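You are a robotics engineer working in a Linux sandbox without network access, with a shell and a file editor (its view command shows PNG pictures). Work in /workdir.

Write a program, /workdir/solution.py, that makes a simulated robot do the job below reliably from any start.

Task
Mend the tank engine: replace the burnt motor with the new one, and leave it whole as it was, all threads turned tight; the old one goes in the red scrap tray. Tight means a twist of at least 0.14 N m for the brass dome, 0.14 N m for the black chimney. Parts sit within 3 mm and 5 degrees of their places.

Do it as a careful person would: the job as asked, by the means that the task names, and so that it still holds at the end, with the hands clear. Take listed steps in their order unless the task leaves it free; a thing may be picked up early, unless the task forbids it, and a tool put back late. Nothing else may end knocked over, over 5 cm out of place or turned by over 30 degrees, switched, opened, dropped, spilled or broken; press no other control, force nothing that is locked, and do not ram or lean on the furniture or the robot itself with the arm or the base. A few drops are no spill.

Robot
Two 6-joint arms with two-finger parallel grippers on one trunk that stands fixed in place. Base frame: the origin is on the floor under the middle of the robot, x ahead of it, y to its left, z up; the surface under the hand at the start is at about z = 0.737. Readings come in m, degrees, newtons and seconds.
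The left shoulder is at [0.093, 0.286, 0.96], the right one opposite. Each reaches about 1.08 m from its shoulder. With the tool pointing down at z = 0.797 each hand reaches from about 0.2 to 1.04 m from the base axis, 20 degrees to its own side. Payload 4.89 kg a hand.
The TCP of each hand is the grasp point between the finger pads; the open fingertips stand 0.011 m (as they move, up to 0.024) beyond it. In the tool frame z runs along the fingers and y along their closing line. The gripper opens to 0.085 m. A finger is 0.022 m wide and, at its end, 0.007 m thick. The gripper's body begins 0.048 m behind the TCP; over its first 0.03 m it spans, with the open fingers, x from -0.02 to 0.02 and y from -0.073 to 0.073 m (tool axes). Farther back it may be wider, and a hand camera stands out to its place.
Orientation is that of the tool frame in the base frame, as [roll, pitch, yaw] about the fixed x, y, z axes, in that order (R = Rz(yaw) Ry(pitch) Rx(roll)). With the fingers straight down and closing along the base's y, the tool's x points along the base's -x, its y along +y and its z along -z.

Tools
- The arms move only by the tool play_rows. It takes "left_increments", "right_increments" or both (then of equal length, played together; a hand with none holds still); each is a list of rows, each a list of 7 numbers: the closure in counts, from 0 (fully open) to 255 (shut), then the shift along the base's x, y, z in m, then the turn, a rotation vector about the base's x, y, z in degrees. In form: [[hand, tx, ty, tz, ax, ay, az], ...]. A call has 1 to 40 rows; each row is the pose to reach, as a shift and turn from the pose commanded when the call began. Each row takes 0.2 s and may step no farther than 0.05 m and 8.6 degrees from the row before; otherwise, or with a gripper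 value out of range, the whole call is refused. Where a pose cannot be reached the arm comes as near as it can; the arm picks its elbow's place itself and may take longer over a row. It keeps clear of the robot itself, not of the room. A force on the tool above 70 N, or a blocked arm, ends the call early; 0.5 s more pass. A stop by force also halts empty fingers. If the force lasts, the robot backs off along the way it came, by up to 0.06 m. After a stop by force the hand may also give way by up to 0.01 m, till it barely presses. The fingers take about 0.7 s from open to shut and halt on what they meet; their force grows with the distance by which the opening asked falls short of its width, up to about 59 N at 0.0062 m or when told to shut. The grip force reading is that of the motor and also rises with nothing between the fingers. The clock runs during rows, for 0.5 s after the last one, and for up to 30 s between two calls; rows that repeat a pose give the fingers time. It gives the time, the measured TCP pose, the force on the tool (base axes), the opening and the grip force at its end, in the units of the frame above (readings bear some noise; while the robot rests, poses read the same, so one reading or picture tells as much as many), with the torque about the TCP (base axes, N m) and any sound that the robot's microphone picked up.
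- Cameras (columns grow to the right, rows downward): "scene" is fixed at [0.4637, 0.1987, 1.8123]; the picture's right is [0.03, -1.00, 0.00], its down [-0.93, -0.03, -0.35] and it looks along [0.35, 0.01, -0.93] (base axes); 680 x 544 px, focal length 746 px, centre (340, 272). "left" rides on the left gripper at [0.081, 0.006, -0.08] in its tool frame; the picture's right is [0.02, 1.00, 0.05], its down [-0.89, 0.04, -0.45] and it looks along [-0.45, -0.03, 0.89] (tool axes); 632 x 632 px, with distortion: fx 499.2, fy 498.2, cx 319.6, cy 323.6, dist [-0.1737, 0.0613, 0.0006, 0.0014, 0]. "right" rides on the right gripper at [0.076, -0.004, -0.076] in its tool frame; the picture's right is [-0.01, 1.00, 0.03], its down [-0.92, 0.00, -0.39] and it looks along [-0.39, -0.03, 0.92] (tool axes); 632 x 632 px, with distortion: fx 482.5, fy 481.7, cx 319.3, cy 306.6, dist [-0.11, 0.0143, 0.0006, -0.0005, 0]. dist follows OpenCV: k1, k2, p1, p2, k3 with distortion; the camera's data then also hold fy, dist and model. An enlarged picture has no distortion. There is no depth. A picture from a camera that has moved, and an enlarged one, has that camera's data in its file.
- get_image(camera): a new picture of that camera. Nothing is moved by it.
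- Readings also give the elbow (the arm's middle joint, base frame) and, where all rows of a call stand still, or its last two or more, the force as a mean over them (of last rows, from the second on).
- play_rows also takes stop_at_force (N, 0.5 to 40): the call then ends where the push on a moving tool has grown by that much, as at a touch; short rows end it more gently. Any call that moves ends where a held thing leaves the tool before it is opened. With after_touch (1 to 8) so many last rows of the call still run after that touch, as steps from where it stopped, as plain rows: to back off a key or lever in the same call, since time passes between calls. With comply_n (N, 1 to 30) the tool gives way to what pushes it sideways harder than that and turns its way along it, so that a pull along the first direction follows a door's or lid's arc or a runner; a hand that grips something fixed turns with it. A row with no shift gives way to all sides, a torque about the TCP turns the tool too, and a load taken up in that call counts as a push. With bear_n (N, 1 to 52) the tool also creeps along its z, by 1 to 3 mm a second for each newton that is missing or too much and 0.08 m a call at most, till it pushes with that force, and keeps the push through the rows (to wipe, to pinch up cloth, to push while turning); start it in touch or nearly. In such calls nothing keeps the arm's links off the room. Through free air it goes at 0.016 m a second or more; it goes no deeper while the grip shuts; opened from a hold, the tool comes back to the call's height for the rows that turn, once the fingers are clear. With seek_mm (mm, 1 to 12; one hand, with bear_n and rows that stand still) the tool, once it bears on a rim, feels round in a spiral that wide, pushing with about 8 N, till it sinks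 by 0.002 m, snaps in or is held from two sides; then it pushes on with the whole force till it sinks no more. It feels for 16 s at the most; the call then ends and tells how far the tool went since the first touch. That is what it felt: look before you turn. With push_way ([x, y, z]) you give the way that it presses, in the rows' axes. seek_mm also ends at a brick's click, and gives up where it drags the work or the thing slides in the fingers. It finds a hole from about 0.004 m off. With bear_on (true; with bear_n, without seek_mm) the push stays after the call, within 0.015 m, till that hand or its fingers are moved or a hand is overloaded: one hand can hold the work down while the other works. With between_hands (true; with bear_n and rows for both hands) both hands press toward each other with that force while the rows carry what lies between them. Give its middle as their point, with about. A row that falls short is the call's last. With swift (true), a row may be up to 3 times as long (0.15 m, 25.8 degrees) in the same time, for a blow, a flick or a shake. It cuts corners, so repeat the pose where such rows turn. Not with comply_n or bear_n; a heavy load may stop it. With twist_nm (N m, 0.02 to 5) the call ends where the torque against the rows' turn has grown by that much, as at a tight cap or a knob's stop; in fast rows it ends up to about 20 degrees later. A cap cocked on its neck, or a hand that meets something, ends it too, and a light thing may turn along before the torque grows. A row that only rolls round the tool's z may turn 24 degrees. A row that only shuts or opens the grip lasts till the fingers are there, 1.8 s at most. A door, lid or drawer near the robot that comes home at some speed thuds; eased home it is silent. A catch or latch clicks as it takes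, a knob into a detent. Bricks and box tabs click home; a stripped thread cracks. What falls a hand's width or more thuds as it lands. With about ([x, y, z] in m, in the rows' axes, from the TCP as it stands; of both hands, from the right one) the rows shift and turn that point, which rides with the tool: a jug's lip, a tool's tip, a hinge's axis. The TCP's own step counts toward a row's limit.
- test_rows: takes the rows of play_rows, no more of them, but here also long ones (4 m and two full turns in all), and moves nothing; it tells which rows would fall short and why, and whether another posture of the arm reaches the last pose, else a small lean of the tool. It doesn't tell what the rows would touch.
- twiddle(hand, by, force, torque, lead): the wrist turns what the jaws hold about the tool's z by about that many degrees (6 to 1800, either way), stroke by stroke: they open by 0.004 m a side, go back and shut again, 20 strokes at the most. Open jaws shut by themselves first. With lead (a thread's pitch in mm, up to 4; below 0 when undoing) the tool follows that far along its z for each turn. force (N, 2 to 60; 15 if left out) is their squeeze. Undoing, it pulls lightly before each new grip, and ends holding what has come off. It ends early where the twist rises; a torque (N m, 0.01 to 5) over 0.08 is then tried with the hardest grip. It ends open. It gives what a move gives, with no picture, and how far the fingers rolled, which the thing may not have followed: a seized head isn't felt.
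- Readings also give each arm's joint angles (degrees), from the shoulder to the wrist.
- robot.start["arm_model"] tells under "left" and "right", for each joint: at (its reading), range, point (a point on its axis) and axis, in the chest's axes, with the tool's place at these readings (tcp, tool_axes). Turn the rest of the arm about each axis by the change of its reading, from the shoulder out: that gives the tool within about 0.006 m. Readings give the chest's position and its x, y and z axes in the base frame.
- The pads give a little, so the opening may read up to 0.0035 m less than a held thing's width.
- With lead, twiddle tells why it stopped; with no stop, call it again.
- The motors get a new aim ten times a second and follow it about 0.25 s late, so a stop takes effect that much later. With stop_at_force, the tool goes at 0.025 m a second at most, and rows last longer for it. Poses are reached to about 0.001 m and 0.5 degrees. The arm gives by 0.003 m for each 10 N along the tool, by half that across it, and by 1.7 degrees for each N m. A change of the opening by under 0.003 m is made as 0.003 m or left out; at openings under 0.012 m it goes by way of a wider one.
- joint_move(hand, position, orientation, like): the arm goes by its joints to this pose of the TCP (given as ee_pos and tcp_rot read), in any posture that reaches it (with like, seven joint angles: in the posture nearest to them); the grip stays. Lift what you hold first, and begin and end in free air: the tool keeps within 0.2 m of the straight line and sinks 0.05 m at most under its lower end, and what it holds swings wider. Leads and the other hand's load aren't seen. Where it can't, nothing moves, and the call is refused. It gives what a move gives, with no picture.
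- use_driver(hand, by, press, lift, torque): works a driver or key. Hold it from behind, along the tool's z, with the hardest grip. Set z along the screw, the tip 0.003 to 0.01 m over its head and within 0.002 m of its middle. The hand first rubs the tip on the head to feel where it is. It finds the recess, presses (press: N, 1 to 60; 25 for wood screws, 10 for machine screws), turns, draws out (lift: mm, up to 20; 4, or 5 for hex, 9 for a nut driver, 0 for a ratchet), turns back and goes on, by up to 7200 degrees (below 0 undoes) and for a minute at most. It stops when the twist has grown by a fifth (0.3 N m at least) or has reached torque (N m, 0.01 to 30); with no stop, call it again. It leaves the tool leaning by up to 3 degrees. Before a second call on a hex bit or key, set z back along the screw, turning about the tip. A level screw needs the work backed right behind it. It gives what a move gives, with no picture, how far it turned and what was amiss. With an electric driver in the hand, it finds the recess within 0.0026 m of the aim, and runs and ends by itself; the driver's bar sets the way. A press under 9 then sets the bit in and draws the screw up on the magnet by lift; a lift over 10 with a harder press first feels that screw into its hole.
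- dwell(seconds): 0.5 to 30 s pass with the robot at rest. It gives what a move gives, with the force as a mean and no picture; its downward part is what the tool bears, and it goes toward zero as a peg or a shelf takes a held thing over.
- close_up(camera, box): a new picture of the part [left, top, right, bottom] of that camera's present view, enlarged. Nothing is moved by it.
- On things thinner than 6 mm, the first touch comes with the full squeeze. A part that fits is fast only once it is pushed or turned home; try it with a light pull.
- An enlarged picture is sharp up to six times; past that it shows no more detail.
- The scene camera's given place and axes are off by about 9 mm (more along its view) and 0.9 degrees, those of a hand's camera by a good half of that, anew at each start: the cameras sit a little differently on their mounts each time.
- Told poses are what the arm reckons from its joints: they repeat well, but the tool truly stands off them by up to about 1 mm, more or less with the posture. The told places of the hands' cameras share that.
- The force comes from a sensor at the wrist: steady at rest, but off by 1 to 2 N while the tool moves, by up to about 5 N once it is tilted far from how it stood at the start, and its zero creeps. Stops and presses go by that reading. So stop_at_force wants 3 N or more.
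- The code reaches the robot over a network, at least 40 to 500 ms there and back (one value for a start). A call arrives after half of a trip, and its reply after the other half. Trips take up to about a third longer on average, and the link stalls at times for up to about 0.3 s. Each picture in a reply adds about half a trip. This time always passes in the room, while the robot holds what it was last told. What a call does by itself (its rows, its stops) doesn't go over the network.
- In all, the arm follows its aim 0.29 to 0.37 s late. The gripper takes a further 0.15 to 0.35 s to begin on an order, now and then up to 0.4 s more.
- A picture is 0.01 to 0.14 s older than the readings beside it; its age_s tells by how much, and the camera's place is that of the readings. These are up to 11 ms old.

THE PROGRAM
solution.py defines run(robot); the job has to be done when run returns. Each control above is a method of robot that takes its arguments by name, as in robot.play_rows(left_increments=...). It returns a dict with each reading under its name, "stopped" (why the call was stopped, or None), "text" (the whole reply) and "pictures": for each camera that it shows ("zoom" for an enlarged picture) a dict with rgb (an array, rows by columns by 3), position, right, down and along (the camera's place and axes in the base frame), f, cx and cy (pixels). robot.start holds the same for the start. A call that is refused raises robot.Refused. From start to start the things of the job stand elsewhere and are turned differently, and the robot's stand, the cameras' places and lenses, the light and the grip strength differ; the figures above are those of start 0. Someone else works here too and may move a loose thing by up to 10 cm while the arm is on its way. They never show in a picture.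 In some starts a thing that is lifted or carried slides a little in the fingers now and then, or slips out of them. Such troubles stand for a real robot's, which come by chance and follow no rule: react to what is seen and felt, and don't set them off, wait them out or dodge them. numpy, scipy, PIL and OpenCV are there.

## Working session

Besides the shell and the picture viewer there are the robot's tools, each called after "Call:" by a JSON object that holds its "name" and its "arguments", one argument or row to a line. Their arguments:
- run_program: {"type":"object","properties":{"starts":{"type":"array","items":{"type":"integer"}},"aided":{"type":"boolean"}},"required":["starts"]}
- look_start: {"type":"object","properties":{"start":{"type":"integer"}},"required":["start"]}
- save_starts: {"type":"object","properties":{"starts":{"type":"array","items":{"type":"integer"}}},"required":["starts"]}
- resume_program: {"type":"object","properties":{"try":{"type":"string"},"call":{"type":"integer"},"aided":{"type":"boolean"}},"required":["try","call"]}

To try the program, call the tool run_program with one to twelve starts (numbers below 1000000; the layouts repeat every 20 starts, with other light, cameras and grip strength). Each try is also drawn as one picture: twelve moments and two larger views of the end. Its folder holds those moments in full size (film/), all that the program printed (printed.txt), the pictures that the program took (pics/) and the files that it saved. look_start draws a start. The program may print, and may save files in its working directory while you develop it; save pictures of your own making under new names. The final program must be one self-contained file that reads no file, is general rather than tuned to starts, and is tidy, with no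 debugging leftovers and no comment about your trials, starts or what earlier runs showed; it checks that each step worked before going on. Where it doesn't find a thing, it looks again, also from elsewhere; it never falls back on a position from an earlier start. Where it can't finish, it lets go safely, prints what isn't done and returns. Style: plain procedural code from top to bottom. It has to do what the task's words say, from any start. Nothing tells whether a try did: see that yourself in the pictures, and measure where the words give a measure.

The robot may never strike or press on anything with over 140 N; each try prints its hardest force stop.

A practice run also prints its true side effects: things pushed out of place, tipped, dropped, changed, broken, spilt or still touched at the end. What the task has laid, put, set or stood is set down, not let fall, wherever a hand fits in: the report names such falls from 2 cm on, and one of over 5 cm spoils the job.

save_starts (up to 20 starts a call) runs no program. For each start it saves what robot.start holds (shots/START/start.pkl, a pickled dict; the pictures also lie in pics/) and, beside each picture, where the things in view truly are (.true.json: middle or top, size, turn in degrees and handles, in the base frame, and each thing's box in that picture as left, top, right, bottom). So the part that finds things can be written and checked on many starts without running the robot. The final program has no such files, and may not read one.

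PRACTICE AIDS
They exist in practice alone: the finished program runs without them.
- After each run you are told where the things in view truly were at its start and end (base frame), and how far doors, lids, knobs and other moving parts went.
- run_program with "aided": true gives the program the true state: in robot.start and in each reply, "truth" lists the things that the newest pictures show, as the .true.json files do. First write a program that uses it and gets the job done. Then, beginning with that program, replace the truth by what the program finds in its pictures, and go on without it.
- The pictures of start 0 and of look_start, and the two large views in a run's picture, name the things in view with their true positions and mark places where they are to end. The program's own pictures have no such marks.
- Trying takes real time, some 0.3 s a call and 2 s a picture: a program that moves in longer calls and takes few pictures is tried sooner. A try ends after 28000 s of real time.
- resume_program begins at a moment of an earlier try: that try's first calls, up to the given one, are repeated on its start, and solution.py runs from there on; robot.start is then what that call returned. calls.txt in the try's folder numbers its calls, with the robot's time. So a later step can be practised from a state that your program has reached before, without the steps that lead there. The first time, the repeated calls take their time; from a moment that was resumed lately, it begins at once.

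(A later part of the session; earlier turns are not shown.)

```bash
cd /workdir && ls && ls dev && wc -l dev/*.py && python dev/summ.py 017 14
```

```text
__pycache__
dev
mk.sh
pics
runs
shots
solution.py
start0
tmp
P.json
a_head.py
aided1.py
b_geom.py
ba.py
base.py
c_arm.py
cal.py
clean.py
clean_v1.py
d_shape.py
data.py
e1.py
e2.py
e3.py
e4.py
e5.py
e_models.py
f_fit.py
g_search.py
h_sight.py
i_plan.py
j_task.py
mont.py
pm.py
show.py
summ.py
summ1.py
z_break.py
z_log.py
z_slip.py
    35 dev/a_head.py
   216 dev/aided1.py
    51 dev/b_geom.py
    38 dev/ba.py
    62 dev/base.py
   181 dev/c_arm.py
    86 dev/cal.py
  1337 dev/clean.py
  1189 dev/clean_v1.py
    56 dev/d_shape.py
    22 dev/data.py
    24 dev/e1.py
    39 dev/e2.py
    57 dev/e3.py
    57 dev/e4.py
    49 dev/e5.py
   122 dev/e_models.py
   122 dev/f_fit.py
   113 dev/g_search.py
   234 dev/h_sight.py
   112 dev/i_plan.py
   311 dev/j_task.py
    13 dev/mont.py
    91 dev/pm.py
    11 dev/show.py
    28 dev/summ.py
    21 dev/summ1.py
    12 dev/z_break.py
    54 dev/z_log.py
    18 dev/z_slip.py
  4761 total
017_start40 753.2 twist  seat 0.6 309.5 1.1 0.5  
      191.4 Error SLIP chimney 0.9
      202.0 FOUND chimney (43.5 -0.5 55.7 -89.6 t0.1) 6s m0.99
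      chimn>ben 202.0 is_at chimney bench False (43.5 -0.5 55.7 -89.6 t0.1)
      356.9 Error SLIP burnt motor 4.7
      burnt>tra 358.7 TEXT left {} [0.3 0.9 0.2] heard: thud
      367.8 FOUND burnt motor (-326.9 76.5 -45.6 8.5 t0.1) 6s m0.86
      burnt>tra 367.8 lower down (-323.7 76.5 -47.9 -0.1 t0.1) False {}
      420.6 Error SLIP bar 0.8
      430.4 FOUND bar (-202.7 -215.7 -65.5 -4.1 t0.2) 6s m0.9
      519.9 FOUND dome (54.8 -82.1 -58.8 -105.2 t0.0) 5s m0.65
      dome>eng 519.9 take False
      dome>eng 541.6 v70 dome match 0.78 d (-2.6 -8.8 -0.7 -0.5 t0.0)
      dome>eng 548.7 take False
      dome>eng 565.7 v74 dome match 0.43 d (3.8 3.1 -5.3 -0.1 t0.1)
017_start41 556.2 twist  seat   
      119.4 Error SLIP dome 2.1
      130.4 FOUND dome (-41.8 -79.1 -52.8 -86.8 t0.2) 6s m0.89
      145.1 checked (0.3 0.5 1.0 0.2 t0.8) False
      190.0 Error SLIP chimney 3.8
      chimn>ben 193.8 TEXT right {} [ 0.1 -0.4 0.2] heard: thud
      201.1 FOUND chimney (41.6 -48.7 -51.7 -86.5 t0.2) 4s m0.98
      chimn>ben 201.1 is_at chimney bench False (41.6 -48.7 -51.7 -86.5 t0.2)
      216.1 Error no grip
      chimn>ben 216.1 is_at dome tray False (-305.6 -4.4 1.3 123.9 t0.2)
      243.8 FOUND chimney (41.6 -49.0 -50.6 -86.4 t0.2) 4s m0.98
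      259.5 Error no grip
      chimn>ben 259.5 is_at dome tray False (-311.6 6.7 6.1 120.5 t0.2)
      287.1 FOUND chimney (257.3 -96.4 -43.2 -43.9 t92.0) 5s m1.0
      302.4 Error no grip
017_start44 992.9 twist 0.32 0.29 seat 0.5 1.1 0.6 0.1 162.2 2.6 slid bar>eng
      196.6 Error SLIP chimney 0.6
      208.2 FOUND chimney (41.9 0.6 53.6 -90.0 t0.1) 7s m0.97
      chimn>ben 208.2 take False
      boile>ben 316.7 lower down (-10.0 -216.0 -63.3 0.0 t0.0) False short 36.5
      boile>ben 328.0 v34 boiler match 0.89 d (-0.1 -0.5 -16.4 -0.3 t0.3)
      341.6 Error SLIP bar 3.9
      bar>ben 344.0 TEXT right {} [-0.1 0.3 0. ] heard: thud
      354.4 FOUND bar (-106.0 -104.1 -54.1 101.0 t0.2) 8s m0.99
      bar>ben 375.2 v41 bar match 0.91 d (-3.7 1.6 6.4 0.1 t1.5)
      413.5 Error SLIP burnt motor 1.7
      422.9 FOUND burnt motor (1.4 -0.5 1.6 0.7 t8.1) 5s m0.91
      burnt>tra 452.3 v51 burnt motor match 0.70 d (-1.1 -1.6 0.6 -1.8 t0.3)
      462.0 FOUND burnt motor (2.8 -174.6 -54.7 89.8 t0.0) 10s m1.0
      burnt>tra 462.0 take False
017_start46 707.0 twist  seat   
      174.6 Error SLIP chimney 2.2
      188.3 FOUND chimney (-128.0 6.5 11.6 47.0 t91.9) 9s m0.67
      chimn>ben 188.3 is_at chimney bench False (-128.0 6.5 11.6 47.0 t91.9)
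      208.3 Error no grip
      235.2 FOUND chimney (44.0 -36.9 -37.3 104.4 t97.0) 5s m0.77
      chimn>ben 256.8 v34 chimney match 0.96 d (0.1 -0.5 0.7 -1.4 t5.9)
      295.8 Error SLIP boiler 4.5
      305.8 FOUND boiler (-20.5 32.1 -29.4 1.9 t90.0) 6s m0.79
      boile>ben 305.8 is_at boiler bench False (-20.5 32.1 -29.4 1.9 t90.0)
      325.3 FOUND engine (0.3 1.0 -0.4 0.6 t0.4) 3s m0.74
      325.3 Error no grip
      354.8 FOUND boiler (-36.7 3.8 -28.9 -178.0 t90.0) 4s m0.9
      375.3 FOUND engine (0.5 0.8 -0.3 0.5 t0.4) 3s m0.74
      375.3 Error no grip
017_start51 302.6 twist  seat   
      96.2 Error SLIP dome 1.7
      121.5 FOUND dome (-55.5 -206.6 -45.8 -91.4 t92.2) 21s m0.73
      dome>ben 142.6 TEXT right {} [-3.7 -0.5 3.2] stops so far: 1, the hardest at 70 N / stopped in row 28 (right hand): the force on the tool passed its limit at 70 N (the readings are from after the stop); the co
      dome>ben 145.1 TEXT right {} [-2.9 -0.2 5.4] stops so far: 2, the hardest at 87 N / stopped in row 5 (right hand): the force on the tool passed its limit at 87 N (the readings are from after the stop); the com
      dome>ben 146.3 TEXT right {} [-1.6 -0.1 1.1] stops so far: 3, the hardest at 109 N / stopped in row 4 (right hand): the force on the tool passed its limit at 109 N (the readings are from after the stop); the c
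      dome>ben 147.2 TEXT right {'stop_at_force': 5} [-0.9 -0.5 0.3] stops so far: 3, the hardest at 109 N
      dome>ben 148.1 TEXT right {} [-2.6 1.3 2.5] stops so far: 3, the hardest at 109 N
      dome>ben 149.2 TEXT right {} [-0.7 -0.4 0.3] stops so far: 3, the hardest at 109 N
      dome>ben 149.2 take False
      dome>ben 156.8 TEXT right {} [ 0.1 0.3 -0.1] stops so far: 3, the hardest at 109 N
      dome>ben 162.0 TEXT right {} [ 0.7 -0.2 -0.4] stops so far: 3, the hardest at 109 N
      dome>ben 165.1 TEXT right {} [ 0.2 0.1 -0.3] stops so far: 3, the hardest at 109 N
      dome>ben 167.2 TEXT right {} [ 0.2 -0.2 -0.1] stops so far: 3, the hardest at 109 N
      dome>ben 168.0 TEXT right {} [ 0.3 -0.2 0.2] stops so far: 3, the hardest at 109 N
017_start54 777.2 twist  seat 0.7 296.3 0.7 1.7 105.5  
      408.5 Error SLIP bar 1.7
      421.6 FOUND bar (-194.0 -207.9 -63.3 -0.3 t0.3) 9s m0.99
      462.5 FOUND bar (-158.1 -166.6 -61.9 179.4 t0.2) 9s m0.99
      bar>eng 462.5 take False
      bar>eng 502.1 v60 bar match 0.95 d (2.0 0.2 5.1 0.0 t3.6) HELD
      528.1 Error SLIP boiler 4.6
      boile>eng 529.8 TEXT right {} [-0.4 -0.3 -0.1] heard: thud
      537.4 FOUND boiler (-0.7 -0.3 -0.8 0.3 t0.0) 5s m0.93
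      boile>eng 537.4 lower engine False {}
      556.5 Error SLIP dome 3.1
      565.4 FOUND dome (-137.8 -16.5 13.1 80.2 t92.0) 4s m0.63
      dome>eng 565.4 lower engine False {}
      580.2 Error no grip
      613.5 FOUND dome (-36.4 -84.3 -74.1 -79.3 t0.0) 10s m0.97
017_start56 941.9 twist 0.47 0.27 seat 225.9 0.4 1.4 1.0 0.3 0.7 slid chimn>eng
      131.7 Error SLIP dome 2.5
      dome>ben 134.0 TEXT left {} [0.2 0.4 0.1] heard: thud
      148.7 FOUND dome (91.4 31.9 -57.9 -99.3 t0.0) 12s m1.0
      dome>ben 148.7 is_at dome bench False (91.4 31.9 -57.9 -99.3 t0.0)
      162.5 Error no grip
      dome>ben 162.5 is_at new motor tray False (-522.8 -34.2 2.2 14.6 t90.4)
      dome>ben 173.7 v25 new motor match 0.59 d (1.0 -1.6 4.4 1.5 t0.0)
      181.7 FOUND new motor (155.9 -161.2 -52.6 164.3 t90.6) 8s m0.95
      dome>ben 197.7 take False
      208.8 FOUND dome (28.0 36.5 -7.3 -99.2 t0.0) 11s m1.0
      223.1 Error no grip
      dome>ben 223.1 is_at new motor tray False (-522.5 -34.3 1.6 15.2 t90.7)
      dome>ben 234.4 v33 new motor match 0.58 d (0.6 -1.1 4.0 0.1 t0.0)
      242.5 FOUND new motor (155.9 -161.4 -53.0 164.5 t90.8) 8s m0.96
017_start57 631.0 twist  seat   
      101.7 Error SLIP dome 1.2
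      111.4 FOUND dome (-43.6 0.5 55.5 -89.8 t0.1) 6s m0.94
      dome>ben 111.4 is_at dome bench False (-43.6 0.5 55.5 -89.8 t0.1)
      275.7 Error SLIP boiler 4.9
      boile>ben 277.3 TEXT right {} [ 0.3 -1.1 0. ] heard: thud
      284.6 FOUND boiler (-182.2 28.7 51.2 178.5 t180.0) 5s m0.76
      boile>ben 284.6 is_at boiler bench False (-182.2 28.7 51.2 178.5 t180.0)
      303.0 Error no grip
      328.3 FOUND boiler (-65.6 1.2 -56.1 -0.0 t5.1) 4s m0.83
      347.2 Error no grip
      372.6 FOUND boiler (-83.2 37.7 -30.0 -4.0 t90.0) 4s m0.74
      390.7 Error no grip
      416.2 FOUND boiler (-20.0 19.8 -57.1 -0.1 t0.0) 5s m1.0
      433.6 Error no grip
017_start59 610.0 twist  seat   
      189.3 Error SLIP chimney 2.3
      200.3 FOUND chimney (44.0 -88.9 -43.7 85.2 t96.5) 6s m0.8
      chimn>ben 229.2 v28 chimney match 0.43 d (1.3 0.3 0.9 0.2 t0.1)
      240.4 FOUND chimney (49.1 28.0 -44.0 0.4 t88.3) 11s m0.76
      chimn>ben 240.4 take False
      260.5 Error no grip
      290.8 FOUND chimney (48.0 26.6 -47.1 0.3 t85.6) 10s m0.82
      311.1 Error no grip
      342.8 FOUND chimney (47.9 23.5 -46.0 2.7 t86.0) 10s m0.9
      363.4 Error no grip
      394.2 FOUND chimney (48.2 23.5 -46.1 7.4 t86.0) 10s m0.89
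      414.8 Error no grip
      445.3 FOUND chimney (48.1 23.6 -46.5 7.6 t85.9) 9s m0.88
      467.5 Error no grip
017_start62 388.0 twist  seat   
      116.1 Error SLIP dome 2.8
      dome>ben 118.9 TEXT right {} [ 0.1 -0.1 0.1] heard: thud
      126.3 FOUND dome (-17.2 -95.1 -37.1 -99.6 t95.4) 5s m0.9
      dome>ben 160.0 v22 dome match 0.99 d (-0.5 3.9 0.4 0.1 t5.1)
      dome>ben 191.5 v27 dome match 0.99 d (-0.2 -11.1 1.2 0.1 t8.4)
      dome>ben 223.4 v32 dome match 0.99 d (0.2 4.7 -0.0 0.3 t5.6)
      dome>ben 255.8 v37 dome match 1.00 d (0.5 8.3 0.2 0.4 t7.8)
      dome>ben 288.3 v42 dome match 1.00 d (0.1 -0.3 0.6 -0.2 t6.5)
      dome>ben 319.8 v47 dome match 1.00 d (-0.6 1.7 0.5 0.0 t5.7)
      dome>ben 351.7 v52 dome match 1.00 d (-0.1 0.3 0.3 0.2 t5.8)
      dome>ben 384.1 v57 dome match 1.00 d (-0.3 0.2 0.3 0.0 t5.1)
```

```bash
cd /workdir && cat dev/a_head.py dev/b_geom.py dev/c_arm.py dev/d_shape.py
```

```text
"""Mend the tank engine: open it up, swap the burnt motor for the new one, close it again.

Lengths are in metres and angles in degrees. A pose is a 4 x 4 matrix. A part's own frame has
its origin in the middle of its underside, x toward the engine's front and z up.
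"""
import cv2
import numpy as np
from scipy.spatial import ConvexHull
from scipy.spatial.transform import Rotation

HANDS = ("left", "right")
UP = np.array([0.0, 0.0, 1.0])
FINGERS_DOWN = np.diag([1.0, -1.0, -1.0, 1.0])
FULL_OPENING = 0.085
WRIST_LIMIT = 170.0
JOINTS = [0, 1, 3, 4, 5, 6]
TABLE_HEIGHT = 0.737  # only roughly known: it sets where the search for the engine begins
THREAD_PITCH = 0.0007
SQUEEZE = 0.009  # by how much the opening asked falls short of a part's width
GAPS = (0.02, 0.008)  # by how much the fingers open wider than a part: with room, and in a tight spot
TIGHT = 0.14  # N m

# How far a thing may be from a guess: sideways, in height, in tilt, in yaw, in size and in width.
CLOSE = (0.003, 0.001, 0.3, 2, 0, 0)
LEVEL = (0.005, 0.008, 0.3, 6, 0, 0)
ROUGH = (0.009, 0.008, 5, 6, 0, 0)
UNSIZED = (0.012, 0.004, 0.5, 5, 0.03, 0.02)

# The share of a thing's edges that a picture has to show for it to count as seen.
GOOD_MATCH = {"engine": 0.67, "tray": 0.74, "dome": 0.62, "chimney": 0.62, "boiler": 0.63, "bar": 0.78,
              "burnt motor": 0.75, "new motor": 0.7}

state = {}  # the robot, its last readings and what has been measured
places = {}  # the pose of each thing that has been found
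held = {}  # the grip on the part that is in a hand, if there is one


# ---------------------------------------------------------------- poses

def frame(position=(0, 0, 0), yaw=0.0, pitch=0.0, roll=0.0):
    pose = np.eye(4)
    pose[:3, :3] = Rotation.from_euler("xyz", [roll, pitch, yaw], degrees=True).as_matrix()
    pose[:3, 3] = position
    return pose


def inverse(pose):
    return np.linalg.inv(pose)


def carry(pose, points):
    """Points given in a pose's frame, in the frame in which the pose is given."""
    return np.asarray(points) @ pose[:3, :3].T + pose[:3, 3]


def moved(pose, shift=(0, 0, 0), turn=(0, 0, 0)):
    """The pose shifted, and turned about its origin by a rotation vector, in the outer axes."""
    new = pose.copy()
    new[:3, :3] = cv2.Rodrigues(np.radians(np.asarray(turn, float)))[0] @ pose[:3, :3]
    new[:3, 3] += shift
    return new


def turn_between(first, second):
    return Rotation.from_matrix(second[:3, :3] @ first[:3, :3].T).as_rotvec(degrees=True)


def length(vector):
    return float(np.linalg.norm(vector))


def unit(vectors):
    return vectors / (np.linalg.norm(vectors, axis=-1, keepdims=True) + 1e-12)


def heading(pose):
    return float(np.degrees(np.arctan2(pose[1, 0], pose[0, 0])))


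def angle_between(first, second):
    return float(np.degrees(np.arccos(np.clip(unit(first) @ unit(second), -1, 1))))


def hand_down(position, yaw):
    """A tool pose with the fingers straight down and the camera on the side given by yaw."""
    return frame(position, yaw) @ FINGERS_DOWN


# ---------------------------------------------------------------- the arms

def reading(hand, name):
    return np.array(state["readings"][hand + "_" + name], float)


def tool(hand):
    roll, pitch, yaw = reading(hand, "tcp_rot")
    return frame(reading(hand, "ee_pos"), yaw, pitch, roll)


def other(hand):
    return HANDS[1 - HANDS.index(hand)]


def arm_base(hand):
    return np.array(state["robot"].start["arm_model"][hand]["point"][0][:2])


def nearest_hand(spot):
    return min(HANDS, key=lambda hand: length(arm_base(hand) - spot))


def arm_pose(hand, joints):
    """The tool's pose at these joint angles, and how each joint moves it."""
    model = state["robot"].start["arm_model"][hand]
    chain = frame(state["readings"]["chest position"])
    axes, points = [], []
    for j in JOINTS:
        axis, point = np.array(model["axis"][j]), np.array(model["point"][j])
        axes.append(chain[:3, :3] @ axis)
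        points.append(carry(chain, point))
        link = moved(np.eye(4), turn=axis * (joints[j] - model["at"][j]))
        link[:3, 3] = point - link[:3, :3] @ point
        chain = chain @ link
    tip = np.eye(4)
    tip[:3, :3], tip[:3, 3] = np.array(model["tool_axes"]).T, model["tcp"]
    pose = chain @ tip
    return pose, np.hstack([np.cross(axes, pose[:3, 3] - np.array(points)), axes]).T


def joints_for(hand, pose, joints=None, spare=0):
    """Joint angles that reach the pose, the wrist's roll unbounded; None if it is out of reach."""
    joints = np.array(state["robot"].start["arm_model"][hand]["at"] if joints is None else joints)
    roll = arm_pose(hand, joints)[0][:3, :2].T @ pose[:3, 0]
    spin = arm_pose(hand, joints)[1][3:, 5] @ arm_pose(hand, joints)[0][:3, 2]
    joints[6] += np.degrees(np.arctan2(roll[1], roll[0])) * np.sign(spin)
    for _ in range(30):
        now, rates = arm_pose(hand, joints)
        miss = np.r_[pose[:3, 3] - now[:3, 3], np.radians(turn_between(now, pose))]
        if length(miss) < 2e-4:
            return joints if abs(joints[3] - 82) < 76 - spare and abs(joints[5] - 90) < 75 - spare else None
        step = np.linalg.solve(rates.T @ rates + 1e-5 * np.eye(6), rates.T @ miss)
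        joints[JOINTS] += np.degrees(step) * min(1.0, 0.4 / np.abs(step).max())
    return None


def can_reach(hand, *poses, spare=0):
    """Whether the hand reaches these poses, with so many degrees to spare in its joints."""
    for pose in poses:
        joints = joints_for(hand, pose, spare=spare)
        if joints is None or abs((joints[6] + 180) % 360 - 180) > WRIST_LIMIT + 4 - spare / 4:
            return False
    return True


def wrist_room(hand):
    """How far the downward tool can still roll: (clockwise, anticlockwise), seen from above."""
    joints = reading(hand, "joint angles")
    angle = joints[6] * np.sign(arm_pose(hand, joints)[1][5, 5])
    return WRIST_LIMIT + angle, WRIST_LIMIT - angle


def row(hand, shift=(0, 0, 0), turn=(0, 0, 0)):
    closure = 255 * (1 - np.clip(state["opening"][hand] / FULL_OPENING, 0, 1))
    return [int(round(closure)), *map(float, shift), *map(float, turn)]


def play(hand, rows, **limits):
    """Play rows with one hand; tell whether the call was stopped."""
    reply = state["robot"].play_rows(**{hand + "_increments": rows}, **limits)
    state["readings"] = reply
    if held:
        places[held["name"]] = tool(held["hand"]) @ inverse(held["grasp"])
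    return bool(reply["stopped"])


def set_jaws(hand, opening):
    state["opening"][hand] = opening
    play(hand, [row(hand)])
    return float(reading(hand, "gripper_width"))


def slide(hand, shift, pace=0.02, **limits):
    """Shift the tool in a straight line, by at most pace in a row."""
    count = int(np.clip(np.ceil(length(shift) / pace), 1, 40))
    return play(hand, [row(hand, np.asarray(shift) * (k + 1) / count) for k in range(count)], **limits)


def slide_to(hand, pose, pace=0.02, **limits):
    return slide(hand, (pose - tool(hand))[:3, 3], pace, **limits)


def leg(hand, first, last, joints, pace):
    """Poses from first to last, rolling the way that the wrist allows, and the joints at the end."""
    joints = joints_for(hand, last, joints)
    if joints is None:
        raise RuntimeError("a pose is out of the %s arm's reach" % hand)
    tilt = unit(np.cross(first[:3, 2], last[:3, 2])) * angle_between(first[:3, 2], last[:3, 2])
    roll = heading(inverse(moved(first, turn=tilt)) @ last)
    wraps = 360 * np.round(joints[6] / 360)
    joints[6] -= wraps
    roll -= wraps * np.sign(arm_pose(hand, joints)[1][3:, 5] @ last[:3, 2])
    shift = last[:3, 3] - first[:3, 3]
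    count = int(np.ceil(max(1, length(shift) / pace, np.hypot(roll, length(tilt)) / 8.4)))
    shares = np.arange(1, count + 1) / count
    return [moved(first @ frame(yaw=roll * s), shift * s, tilt * s) for s in shares], joints


def glide(hand, *waypoints, pace=0.04):
    """Move the tool through free air along straight legs; tell whether it was stopped."""
    begin, joints = tool(hand), reading(hand, "joint angles")
    path = [begin]
    for waypoint in waypoints:
        poses, joints = leg(hand, path[-1], waypoint, joints, pace)
        path += poses
    path.append(path[-1])
    for k in range(0, len(path) - 1, 40):
        rows = [row(hand, pose[:3, 3] - path[k][:3, 3], turn_between(path[k], pose))
                for pose in path[k + 1:k + 41]]
        if play(hand, rows):
            return True
    return False


def settle(hand, pose):
    """Take out what is left of the way to a pose that has to be met exactly."""
    for _ in range(2):
        now = tool(hand)
        if length(pose[:3, 3] - now[:3, 3]) > 0.0003 or length(turn_between(now, pose)) > 0.35:
            glide(hand, pose, pace=0.02)


def within_reach(hand, pose):
    """The pose, drawn in toward the arm's base as far as need be."""
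    inward = unit(np.r_[arm_base(hand) - pose[:2, 3], 0])
    for _ in range(80):
        if joints_for(hand, pose, spare=8) is not None:
            break
        pose = moved(pose, 0.005 * inward)
    return pose


def aloft(hand, pose):
    """The pose raised to the height at which a load clears the engine."""
    return within_reach(hand, moved(pose, UP * max(0.0, state["safe height"] - pose[2, 3])))


def rest_pose(hand):
    return hand_down([0.40, 0.50 if hand == "left" else -0.50, 1.05], 180)


def retire(hand):
    """Take a hand out of the way."""
    if length(tool(hand)[:3, 3] - rest_pose(hand)[:3, 3]) > 0.02:
        glide(hand, aloft(hand, tool(hand)), rest_pose(hand), pace=0.048)


def travel(hand, goal):
    """Go up, across and down to a pose in free air; tell whether the move was stopped."""
    retire(other(hand))
    now = tool(hand)
    if length((goal - now)[:2, 3]) < 0.02 and length(turn_between(now, goal)) < 20:
        return glide(hand, goal)
    route = [now]
    for pose in (aloft(hand, now), aloft(hand, goal), goal):
        if np.abs(pose - route[-1]).max() > 1e-6:
            route.append(pose)
    return glide(hand, *route[1:])


# ---------------------------------------------------------------- shapes (in mm)

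def shape(solids=(), lines=(), paint=()):
    """A model made of convex solids, of lines drawn on them, and of (colour, points) samples."""
    pieces = [np.array(piece, float) for piece in [*solids, *lines]]
    ends = np.cumsum([len(piece) for piece in pieces])
    spans = [np.arange(end - len(piece), end) for piece, end in zip(pieces, ends)]
    faces = [np.unique(ConvexHull(solid).equations.round(4), axis=0) for solid in solids]
    return {"points": np.vstack(pieces), "solids": spans[:len(solids)], "faces": faces,
            "lines": spans[len(solids):], "paint": [(c, np.array(p, float)) for c, p in paint]}


def assembly(*members):
    """One model out of (model, pose) pairs, with the engine's main colours only."""
    solids, lines, paint = [], [], []
    for model, pose in members:
        points = carry(pose, model["points"])
        solids += [points[span] for span in model["solids"]]
        lines += [points[span] for span in model["lines"]]
        paint += [(colour, carry(pose, spots)) for colour, spots in model["paint"] if colour in ("green", "black")]
    return shape(solids, lines, paint)


def grid(xs, ys, zs):
    return np.array([(x, y, z) for x in xs for y in ys for z in zs], float)


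def ring(radius, z, x=0.0, count=32):
    angles = np.linspace(0, 2 * np.pi, count + 1)
    return np.c_[x + radius * np.cos(angles), radius * np.sin(angles), np.full(count + 1, z)]


def turned(profile, x=0.0, count=32):
    """A solid of revolution from (radius, z) pairs."""
    return np.vstack([ring(radius, z, x, count)[:-1] for radius, z in profile])


def across(section, *xs):
    """A section, given as (y, z) pairs, at each of these x."""
    return np.array([(x, y, z) for x in xs for y, z in section], float)


def rectangle(x0, x1, half, z):
    return [(x0, -half, z), (x1, -half, z), (x1, half, z), (x0, half, z), (x0, -half, z)]


def rounded(width, height, radius):
    """The closed outline of a rectangle with round corners that stands on z = 0."""
    outline = []
    for quarter, (sy, sz) in enumerate([(1, 1), (-1, 1), (-1, -1), (1, -1)]):
        for angle in np.radians(90 * quarter + np.linspace(0, 90, 6)):
            outline.append((sy * (width / 2 - radius) + radius * np.cos(angle),
                            height / 2 + sz * (height / 2 - radius) + radius * np.sin(angle)))
    return outline + outline[:1]
```

```bash
cd /workdir && cat dev/e_models.py dev/f_fit.py dev/g_search.py
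```

```text
def fingertip(opening):
    """How far the fingertips stand beyond the TCP at this opening."""
    return np.sqrt(57.15 ** 2 - (opening / 2 - 5.65) ** 2) - 32.6


def pad_face(opening, y):
    corners = [(x, max(z, 5)) for x, z in rounded(21.9, 42.5, 4.8)[:12] + [(-10.95, 0), (10.95, 0)]]
    return [(x, y, z - 42.5 + fingertip(opening)) for x, z in corners]


def pads_model(opening):
    solids, lines = [], []
    for side in (-1, 1):
        inner, seam, outer = (pad_face(opening, side * (opening / 2 + y)) for y in (0.07, 1.65, 6.7))
        solids.append(inner + outer)
        lines += [[seam[-1], seam[0]], [inner[-1], outer[-1]]]
    return shape(solids, lines)


def fingers_model(opening):
    """A roomy outline of all that the fingers hide from the hand's camera."""
    tip, solids = fingertip(opening), []
    for side in (-1, 1):
        y = side * (opening / 2 + np.array([-4, -0.3, 6, 14, 24, 40]))
        solids += [grid((-12, 12), y[1:4], (tip + 1, tip - 60)),
                   np.vstack([grid((-9, 9), y[2:4], [tip - 4]), grid((-14, 14), y[2:5], [tip - 36])]),
                   grid((-20, 20), y, (tip - 35, tip - 70))]
    return shape(solids)


def hand_points(opening):
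    """Points all over the fingers, knuckles, wrist and camera, to try for collisions."""
    tip, half = fingertip(opening), opening / 2
    side = np.vstack([pad_face(opening, half), pad_face(opening, half + 7),
                      grid((-8, 0, 8), [half + 14], [tip - 7]),
                      grid(np.linspace(-20, 20, 6), np.linspace(half, half + 24, 4), [tip - 36]),
                      grid(np.linspace(-20, 20, 6), np.linspace(half, min(half + 50, 73), 6), [-36])])
    return np.vstack([side, side * [1, -1, 1], ring(50, -78), ring(55, -160),
                      grid(np.linspace(50, 110, 8), np.linspace(-30, 30, 8), [-66])])


def dome_model():
    return shape([turned([(13.15, 0), (11.7, 2.8)]), turned([(11.7, 1), (11.7, 15.15), (9.25, 21), (3, 22.5)])],
                 [ring(9.25, 21)], [("brass", turned([(11.7, 9), (5, 22.1)], count=8))])


def chimney_model():
    return shape([turned([(12.2, 0), (8.75, 5.25)]), turned([(8.75, 1), (8.75, 32)]),
                  turned([(11.35, 31.05), (10.45, 35.35)])], [ring(6.75, 35.35), ring(10.45, 35.35)],
                 [("copper", turned([(8.6, 35.4)], count=8)), ("black", turned([(3, 35.4), (8.8, 12)], count=6))])


def boiler_model():
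    flank = [(25.3, 0)] + [(25.3 * np.cos(a), 28.7 + 25.43 * np.sin(a)) for a in np.linspace(0, 1.184, 8)]
    section = flank + [(-y, z) for y, z in flank[::-1]]
    return shape([across(section, -83.85, 61.5)],
                 [across(section, 22.55), ring(4.05, 52.25, -STUD, 16), ring(4.05, 52.25, STUD, 16)],
                 [("green", across(section[4:14:3], -68, -20, 5)), ("black", across(section[4:14:3], 30, 54))])


def bar_model():
    return shape([grid((-53.5, 53.5), (-10.65, 10.65), (0, 11.65))],
                 [rectangle(-53.5, 53.5, 10.65, 11.65), ring(3.2, 11.65, -STUD, 16), ring(3.2, 11.65, STUD, 16)],
                 [("brass", grid((-30, -10, 10, 30), (-5, 5), [11.7]))])


def motor_model(cap_colour, can_colour):
    section = rounded(25.3, 20.45, 4.95)
    pinion = [(y, z + 10.2) for y, z, _ in ring(4, 0, count=12)]
    spots = [(-12.7, 10), (-6, 20.5), (0, 20.5), (6, 20.5), (12.7, 10), (0, -0.1)]
    return shape([across(section, -19.35, 19.35), across(pinion, -30.6, -22.9)],
                 [across(section, x) for x in (-19.35, 12.7, 19.35)],
                 [(cap_colour, across(spots, 16)), (can_colour, across(spots, -16, -12, 6, 10))])


def chassis_model():
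    roof = [(35.75 * t, 73 - 8.5 * t * t) for t in np.linspace(-1, 1, 9)]
    solids = [grid((-138.5, 70.85), (-35.9, 35.9), (-0.5, 0)), grid((-136.3, -87), (-32.7, 32.7), (0, 64.5)),
              across(roof, -138.9, -84.95)]
    lines = []
    for end in (-1, 1):
        solids += [turned([(4.9, 0), (4.9, 20.9)], end * STUD, 16),
                   turned([(2.45, 20.9), (2.45, 60.3), (1.5, 61.25)], end * STUD, 16),
                   grid(CRADLE + end * np.array([20.3, 23]), (-16.25, 16.25), (0, 5.7))]
        bracket = [(23, 16.25), (11.7, 16.25), (11.7, 13.55), (20.3, 13.55)]
        bracket += [(x, -y) for x, y in bracket[::-1]] + bracket[:1]
        lines += [ring(4.9, 20.9, end * STUD, 16), [(CRADLE + end * x, y, 5.7) for x, y in bracket]]
    return shape(solids, lines, [("black", grid((-60, -20, 20, 50, 65), (-30, 30), [0]))])


def tray_model():
    rim, foot = ([(x, y - width / 2, z) for x, y in rounded(long, width, 8)]
                 for long, width, z in ((121, 93.2, 24.9), (108, 82, 0)))
    return shape([rim + foot], paint=[("red", grid((-45, -15, 15, 45), (-32, 0, 32), [25]))])


STUD, CRADLE = 42.0, 2.0
MODELS = {"engine": chassis_model(), "tray": tray_model(), "dome": dome_model(), "chimney": chimney_model(),
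          "boiler": boiler_model(), "bar": bar_model(), "burnt motor": motor_model("brown", "brown"),
          "new motor": motor_model("blue", "steel")}
NUTS, LONG_PARTS = ("dome", "chimney"), ("boiler", "bar")

# Each part's seat on the deck, the height and width at which it is gripped, and its way out of
# the seat. The boiler's way leans forward, clear of the cab's roof.
PARTS = {"dome": {"seat": (-STUD, 0, 52.8), "height": 12, "width": 23.4, "way": [(0, 0, 14)]},
         "chimney": {"seat": (STUD, 0, 52.8), "height": 23, "width": 22.0, "way": [(0, 0, 14)]},
         "boiler": {"seat": (0, 0, 0), "height": 24, "width": 50.6, "way": [(0, 0, 16), (3.5, 0, 79)]},
         "bar": {"seat": (0, 0, 20.7), "height": 9.5, "width": 21.3, "way": [(0, 0, 46)]},
         "burnt motor": {"seat": (CRADLE, 0, 0), "height": 15, "width": 25.3, "way": [(0, 0, 13)]},
         "new motor": {"seat": (CRADLE, 0, 0), "height": 15, "width": 25.3, "way": [(0, 0, 13)]}}

# Opposite corners of the track with the wheels on it, and of the room behind it where the leaflet stands.
KEEP_OUT = [[(-170, -40, -70), (102, 40, -3)], [(-260, 190, -70), (260, 400, 210)]]

# Least and greatest hue, saturation and brightness.
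COLOURS = {"brass": ((18, 0.36, 25), (60, 1, 256)), "copper": ((5, 0.3, 30), (42, 1, 256)),
           "green": ((72, 0.14, 20), (158, 1, 256)), "black": ((-60, 0, 0), (300, 0.43, 150)),
           "brown": ((4, 0.17, 15), (36, 0.68, 170)), "red": ((-14, 0.48, 35), (18, 1, 256)),
           "blue": ((196, 0.14, 35), (256, 1, 256)), "steel": ((-60, 0, 60), (300, 0.48, 256))}
METALS = ("brass", "copper", "steel")


# ---------------------------------------------------------------- fitting models to pictures

def pixels(view, points):
    """Where points, given in the camera's frame, show in a view."""
    depth = np.maximum(points[:, 2], 1e-3)
    x, y = points[:, 0] / depth, points[:, 1] / depth
    k1, k2, p1, p2, k3 = view["dist"]
    r2 = np.minimum(x * x + y * y, 1.2)
    gain = 1 + r2 * (k1 + r2 * (k2 + r2 * k3))
    x, y = (x * gain + 2 * p1 * x * y + p2 * (r2 + 2 * x * x),
            y * gain + 2 * p2 * x * y + p1 * (r2 + 2 * y * y))
    return np.c_[view["cx"] + view["f"] * x, view["cy"] + view["fy"] * y] - 0.5


def in_picture(view, spots, margin=2):
    height, width = view["rgb"].shape[:2]
    return np.all((spots >= margin) & (spots < [width - 1 - margin, height - 1 - margin]), axis=1)


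def hidden(points, model, placing):
    """Which points (camera frame) lie behind a model that is placed so in the camera's frame."""
    back = inverse(placing)
    ends, eye = carry(back, points), back[:3, 3]
    covered = np.zeros(len(points), bool)
    for faces in model["faces"]:
        at_eye = faces[:, :3] @ eye + faces[:, 3] + 0.12
        rate = (ends - eye) @ faces[:, :3].T + 1e-9
        cut = -at_eye / rate
        enters, leaves = np.where(rate < 0, cut, 0).max(1), np.where(rate > 0, cut, 1).min(1)
        covered |= enters < np.minimum(leaves, 1)
    return covered


def edge_samples(view, model, placing, spacing, screens=()):
    """Points on the model's visible edges: their segments, their shares of them, their normals."""
    corners = carry(placing, model["points"])
    flat = (corners[:, :2] / np.maximum(corners[:, 2:], 1e-3) * view["f"]).astype(np.float32)
    chains = [span[cv2.convexHull(flat[span], returnPoints=False)[:, 0]] for span in model["solids"]]
    chains = [np.r_[chain, chain[0]] for chain in chains] + model["lines"]
    pairs = np.vstack([np.c_[chain[:-1], chain[1:]] for chain in chains])
    spans = np.linalg.norm(flat[pairs[:, 1]] - flat[pairs[:, 0]], axis=1) + 1e-6
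    spans[corners[pairs, 2].min(1) < 0.02] = 1e-6
    walked = np.cumsum(spans, dtype=float)
    stops = np.arange(spacing / 2, walked[-1], max(spacing, walked[-1] / 2500))
    index = np.searchsorted(walked, stops)
    pairs, shares = pairs[index], (1 - (walked[index] - stops) / spans[index])[:, None]
    first, last = corners[pairs[:, 0]], corners[pairs[:, 1]]
    points = first + shares * (last - first)
    spots = pixels(view, points)
    tangents = unit(pixels(view, points + 1e-4 * unit(last - first)) - spots)
    seen = in_picture(view, spots)
    for screen, where in [(model, placing), *screens]:
        seen[seen] = ~hidden(points[seen], screen, where)
    return pairs[seen], shares[seen], tangents[seen] @ [[0, 1], [-1, 0]]


def on_edges(model, pairs, shares):
    return model["points"][pairs[:, 0]] * (1 - shares) + model["points"][pairs[:, 1]] * shares


def edges_across(view, spots, normals, reach):
    """The clearest colour steps within reach pixels along each normal: offsets and clearness."""
    steps = np.arange(-reach - 2, reach + 3)
    lines = spots[:, None] + steps[None, :, None] * normals[:, None]
    tangents = (normals @ [[0, 1], [-1, 0]])[:, None]
    profile = np.mean([cv2.remap(view["smooth"], (lines + k * tangents).astype(np.float32), None,
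                                 cv2.INTER_LINEAR, borderMode=cv2.BORDER_REPLICATE)
                       for k in (-3, -1.5, 0, 1.5, 3)], axis=0)
    slope = np.linalg.norm(profile[:, 2:] - profile[:, :-2], axis=2)
    before, here, after = slope[:, :-2], slope[:, 1:-1], slope[:, 2:]
    peaks = np.where((here >= before) & (here > after), here, 0)
    fine = steps[2:-2] + np.clip((after - before) / (4 * here - 2 * (before + after) + 1e-6), -0.5, 0.5)
    best = np.argsort(-peaks, axis=1)[:, :5]
    strength = np.maximum(np.take_along_axis(peaks, best, 1) - 3.0, 0)
    return np.take_along_axis(fine, best, 1), strength / (strength + 12.0)


def fit(items, slack, reach):
    """Find the numbers for which models match the edges in their views best.

    An item is (view, model, placing, screens): placing turns the numbers into the model's place in
    the camera's frame, and screens are placed models that may cover it. The numbers start at zero
    and are expected within slack of it; edges are sought reach metres wide at first.
    Gives the numbers and, for each item, the share of its edges that was found.
    """
    slack = np.array(slack, float)
    numbers, shares = np.zeros(len(slack)), [0.0] * len(items)
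    for width in [w for w in (reach, reach, reach / 2, reach / 4) if w > 0.0012] + [0.0012, 0.0007]:
        rates, offsets, clearness, blurs, owners = [], [], [], [], []
        for k, (view, model, placing, screens) in enumerate(items):
            pairs, along, normals = edge_samples(view, model, placing(numbers), 5, screens)
            if len(pairs) < 15:
                continue
            points = on_edges(model, pairs, along)
            seen = carry(placing(numbers), points)
            spots, pixel = pixels(view, seen), np.median(seen[:, 2]) / view["f"]
            wide = max(3, int(np.ceil(width / pixel)))
            found, clear = edges_across(view, spots, normals, wide)
            rates.append(np.array([((pixels(view, carry(placing(numbers + d), points)) - spots)
                                    * normals).sum(1) * 100 for d in np.diag(slack) / 100]).T)
            offsets.append(found)
            clearness.append(clear)
            blurs.append(np.tile([wide / 2, max(wide / 6, 0.6)], (len(pairs), 1)))
            owners.append(np.full(len(pairs), k))
        if not rates:
            break
        rates, offsets, clearness, blurs = map(np.vstack, (rates, offsets, clearness, blurs))
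        change = np.zeros(len(slack))
        for share in np.linspace(0, 1, 8):
            blur = blurs[:, :1] ** (1 - share) * blurs[:, 1:] ** share
            miss = (offsets - (rates @ change)[:, None]) / blur
            weights = clearness ** 2 * np.exp(-miss ** 2 / 2)
            weights /= (weights.sum(1, keepdims=True) + 0.15) * blur ** 2 * 10
            change = np.linalg.solve(rates.T @ (rates * weights.sum(1)[:, None]) + np.eye(len(slack)),
                                     rates.T @ (weights * offsets).sum(1) - numbers / slack)
        numbers = numbers + change * slack
        met = np.where(np.abs(miss) < 2, np.minimum(clearness / 0.3, 1), 0).max(1)
        owners = np.concatenate(owners)
        shares = [met[owners == k].sum() / max(1, np.sum(owners == k)) for k in range(len(items))]
    return numbers, shares


def scaled(size=1.0, width=1.0):
    """From a model's millimetres to metres."""
    return np.diag([size / 1000, size * width / 1000, size / 1000, 1.0])


def nudge(numbers):
    return moved(np.eye(4), numbers[:3], numbers[3:6])


def placing_of(view, pose):
    return inverse(view["pose"]) @ pose @ scaled(state["scale"])


def has_colour(image, colour):
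    top, bottom = image.max(2), image.min(2)
    hue = (cv2.cvtColor(image, cv2.COLOR_RGB2HSV)[..., 0] + 60) % 360 - 60
    values = np.dstack([hue, (top - bottom) / (top + 20), top])
    glare = (top > 245) & (colour in METALS)
    return glare | np.all((values >= COLOURS[colour][0]) & (values <= COLOURS[colour][1]), axis=2)


def paint_samples(view, model, placing, screens=()):
    """The pixels at which each of a model's colours should show."""
    samples = {}
    for colour, points in model["paint"]:
        points = carry(placing, points)
        seen = in_picture(view, pixels(view, points))
        for screen, where in [(model, placing), *screens]:
            seen &= ~hidden(points, screen, where)
        samples.setdefault(colour, []).extend(pixels(view, points)[seen].round().astype(int))
    return {colour: np.array(spots) for colour, spots in samples.items() if spots}


def refine(views, model, pose, slack, others=()):
    """Fit a model near a pose, with other (model, pose) pairs in the way: pose, scale and match.

    The match runs from 0 to 1. It is the share of edges found, less if the colours are wrong.
    """
    sideways, height, tilt, yaw, size, width = slack
    items = [(view, model,
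              lambda n, back=inverse(view["pose"]) @ pose: back @ nudge(n) @ scaled(state["scale"] + n[6], 1 + n[7]),
              view["screens"] + [(thing, placing_of(view, place)) for thing, place in others]) for view in views]
    numbers, shares = fit(items, np.array([sideways, sideways, height, tilt, tilt, yaw, size, width]) + 1e-5, sideways)
    samples = paint_samples(views[0], model, items[0][2](numbers), items[0][3])
    right = [has_colour(views[0]["smooth"][None, y, x], colour).mean()
             for colour, (x, y) in zip(samples, map(np.transpose, samples.values()))]
    match = np.mean(shares) * min(1, 0.7 + 0.75 * min(right, default=1))
    return pose @ nudge(numbers), state["scale"] + numbers[6], match


# ---------------------------------------------------------------- searching pictures

def overhead(view, centre, size, step):
    """The view turned to look straight down, size pixels wide, each a step wide at the centre."""
    pose = hand_down(view["pose"][:3, 3], 0)
    middle = carry(inverse(pose), centre)
    spread = (np.arange(size) + 0.5 - size / 2) * step
    ground = middle + np.dstack([*np.meshgrid(spread, spread), np.zeros((size, size))]).reshape(-1, 3)
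    spots = pixels(view, carry(inverse(view["pose"]) @ pose, ground)).astype(np.float32)
    soft = cv2.GaussianBlur(view["rgb"].astype(np.float32), (0, 0), 0.45 * step * view["f"] / length(middle))
    cx, cy = size / 2 - middle[:2] / step
    return {"rgb": cv2.remap(soft, spots.reshape(size, size, 2), None, cv2.INTER_LINEAR, borderMode=cv2.BORDER_REPLICATE),
            "valid": in_picture(view, spots).reshape(size, size), "pose": pose, "cx": cx, "cy": cy,
            "f": middle[2] / step, "fy": middle[2] / step, "dist": np.zeros(5)}


def evidence(flat, colours):
    """Maps of where a view has edges of twelve directions, and where it has these colours."""
    dx, dy = cv2.Sobel(flat["rgb"], -1, 1, 0), cv2.Sobel(flat["rgb"], -1, 0, 1)
    doubled = np.arctan2(2 * (dx * dy).sum(2), (dx * dx - dy * dy).sum(2))
    power = (dx * dx + dy * dy).sum(2)
    crests = power / (cv2.dilate(power, None) + 3000)
    maps = {k: crests * np.maximum(np.cos(doubled - k * np.pi / 6), 0) ** 3 for k in range(12)}
    maps.update({colour: has_colour(flat["rgb"], colour) for colour in colours})
    maps = {key: (image * flat["valid"]).astype(np.float32) for key, image in maps.items()}
    return {key: 0.7 * cv2.dilate(image, None) + 0.3 * image for key, image in maps.items()}


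def search(view, model, attitudes, centre, radius):
    """Poses within radius of centre at which the model may rest, the likeliest first."""
    extent = np.linalg.norm(model["points"], axis=1).max() / 1000
    step = max(0.0015, extent / 36)
    half = int(min(radius, 0.11 * length(view["pose"][:3, 3] - centre)) / step)
    count = int(np.ceil(radius / (half * step) - 0.1))
    heights = carry(attitudes[0], model["points"])[:, 2] / 1000
    flat = overhead(view, centre + UP * np.ptp(heights) / 2, 2 * (count * half + int(1.6 * extent / step)), step)
    maps = evidence(flat, {colour for colour, _ in model["paint"]})
    tiles = (2 * np.arange(count) + 1 - count) * half * step
    window = lambda key, x, y: maps[key][y - half:y + half + 1, x - half:x + half + 1]
    found = []
    for tile in grid(tiles, tiles, [0]) + centre:
        for attitude in attitudes:
            pose = moved(attitude, tile - UP * carry(attitude, model["points"])[:, 2].min() / 1000)
            placing = placing_of(flat, pose)
            tints = [np.mean([window(colour, x, y) for x, y in spots], axis=0)
                     for colour, spots in paint_samples(flat, model, placing).items()
                     if in_picture(flat, spots, half).all()]
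            if not tints or np.min(tints, axis=0).max() < 0.3:
                continue
            pairs, along, normals = edge_samples(flat, model, placing, 2)
            spots = pixels(flat, carry(placing, on_edges(model, pairs, along))).round().astype(int)
            keys = np.round(np.arctan2(normals[:, 1], normals[:, 0]) * 12 / np.pi).astype(int) % 12
            edges = sum(window(*sample) for sample in np.c_[keys, spots][in_picture(flat, spots, half)])
            score = edges / len(keys) * np.minimum(0.2 + 1.2 * np.min(tints, axis=0), 1)
            y, x = np.unravel_index(score.argmax(), score.shape)
            found.append((score.max(), moved(pose, [(x - half) * step, (half - y) * step, 0])))
    poses = []
    for _, pose in sorted(found, key=lambda entry: -entry[0]):
        if len(poses) < 16 and sum(length((pose - taken)[:3, 3]) < extent for taken in poses) < 2:
            poses.append(pose)
    return poses
```

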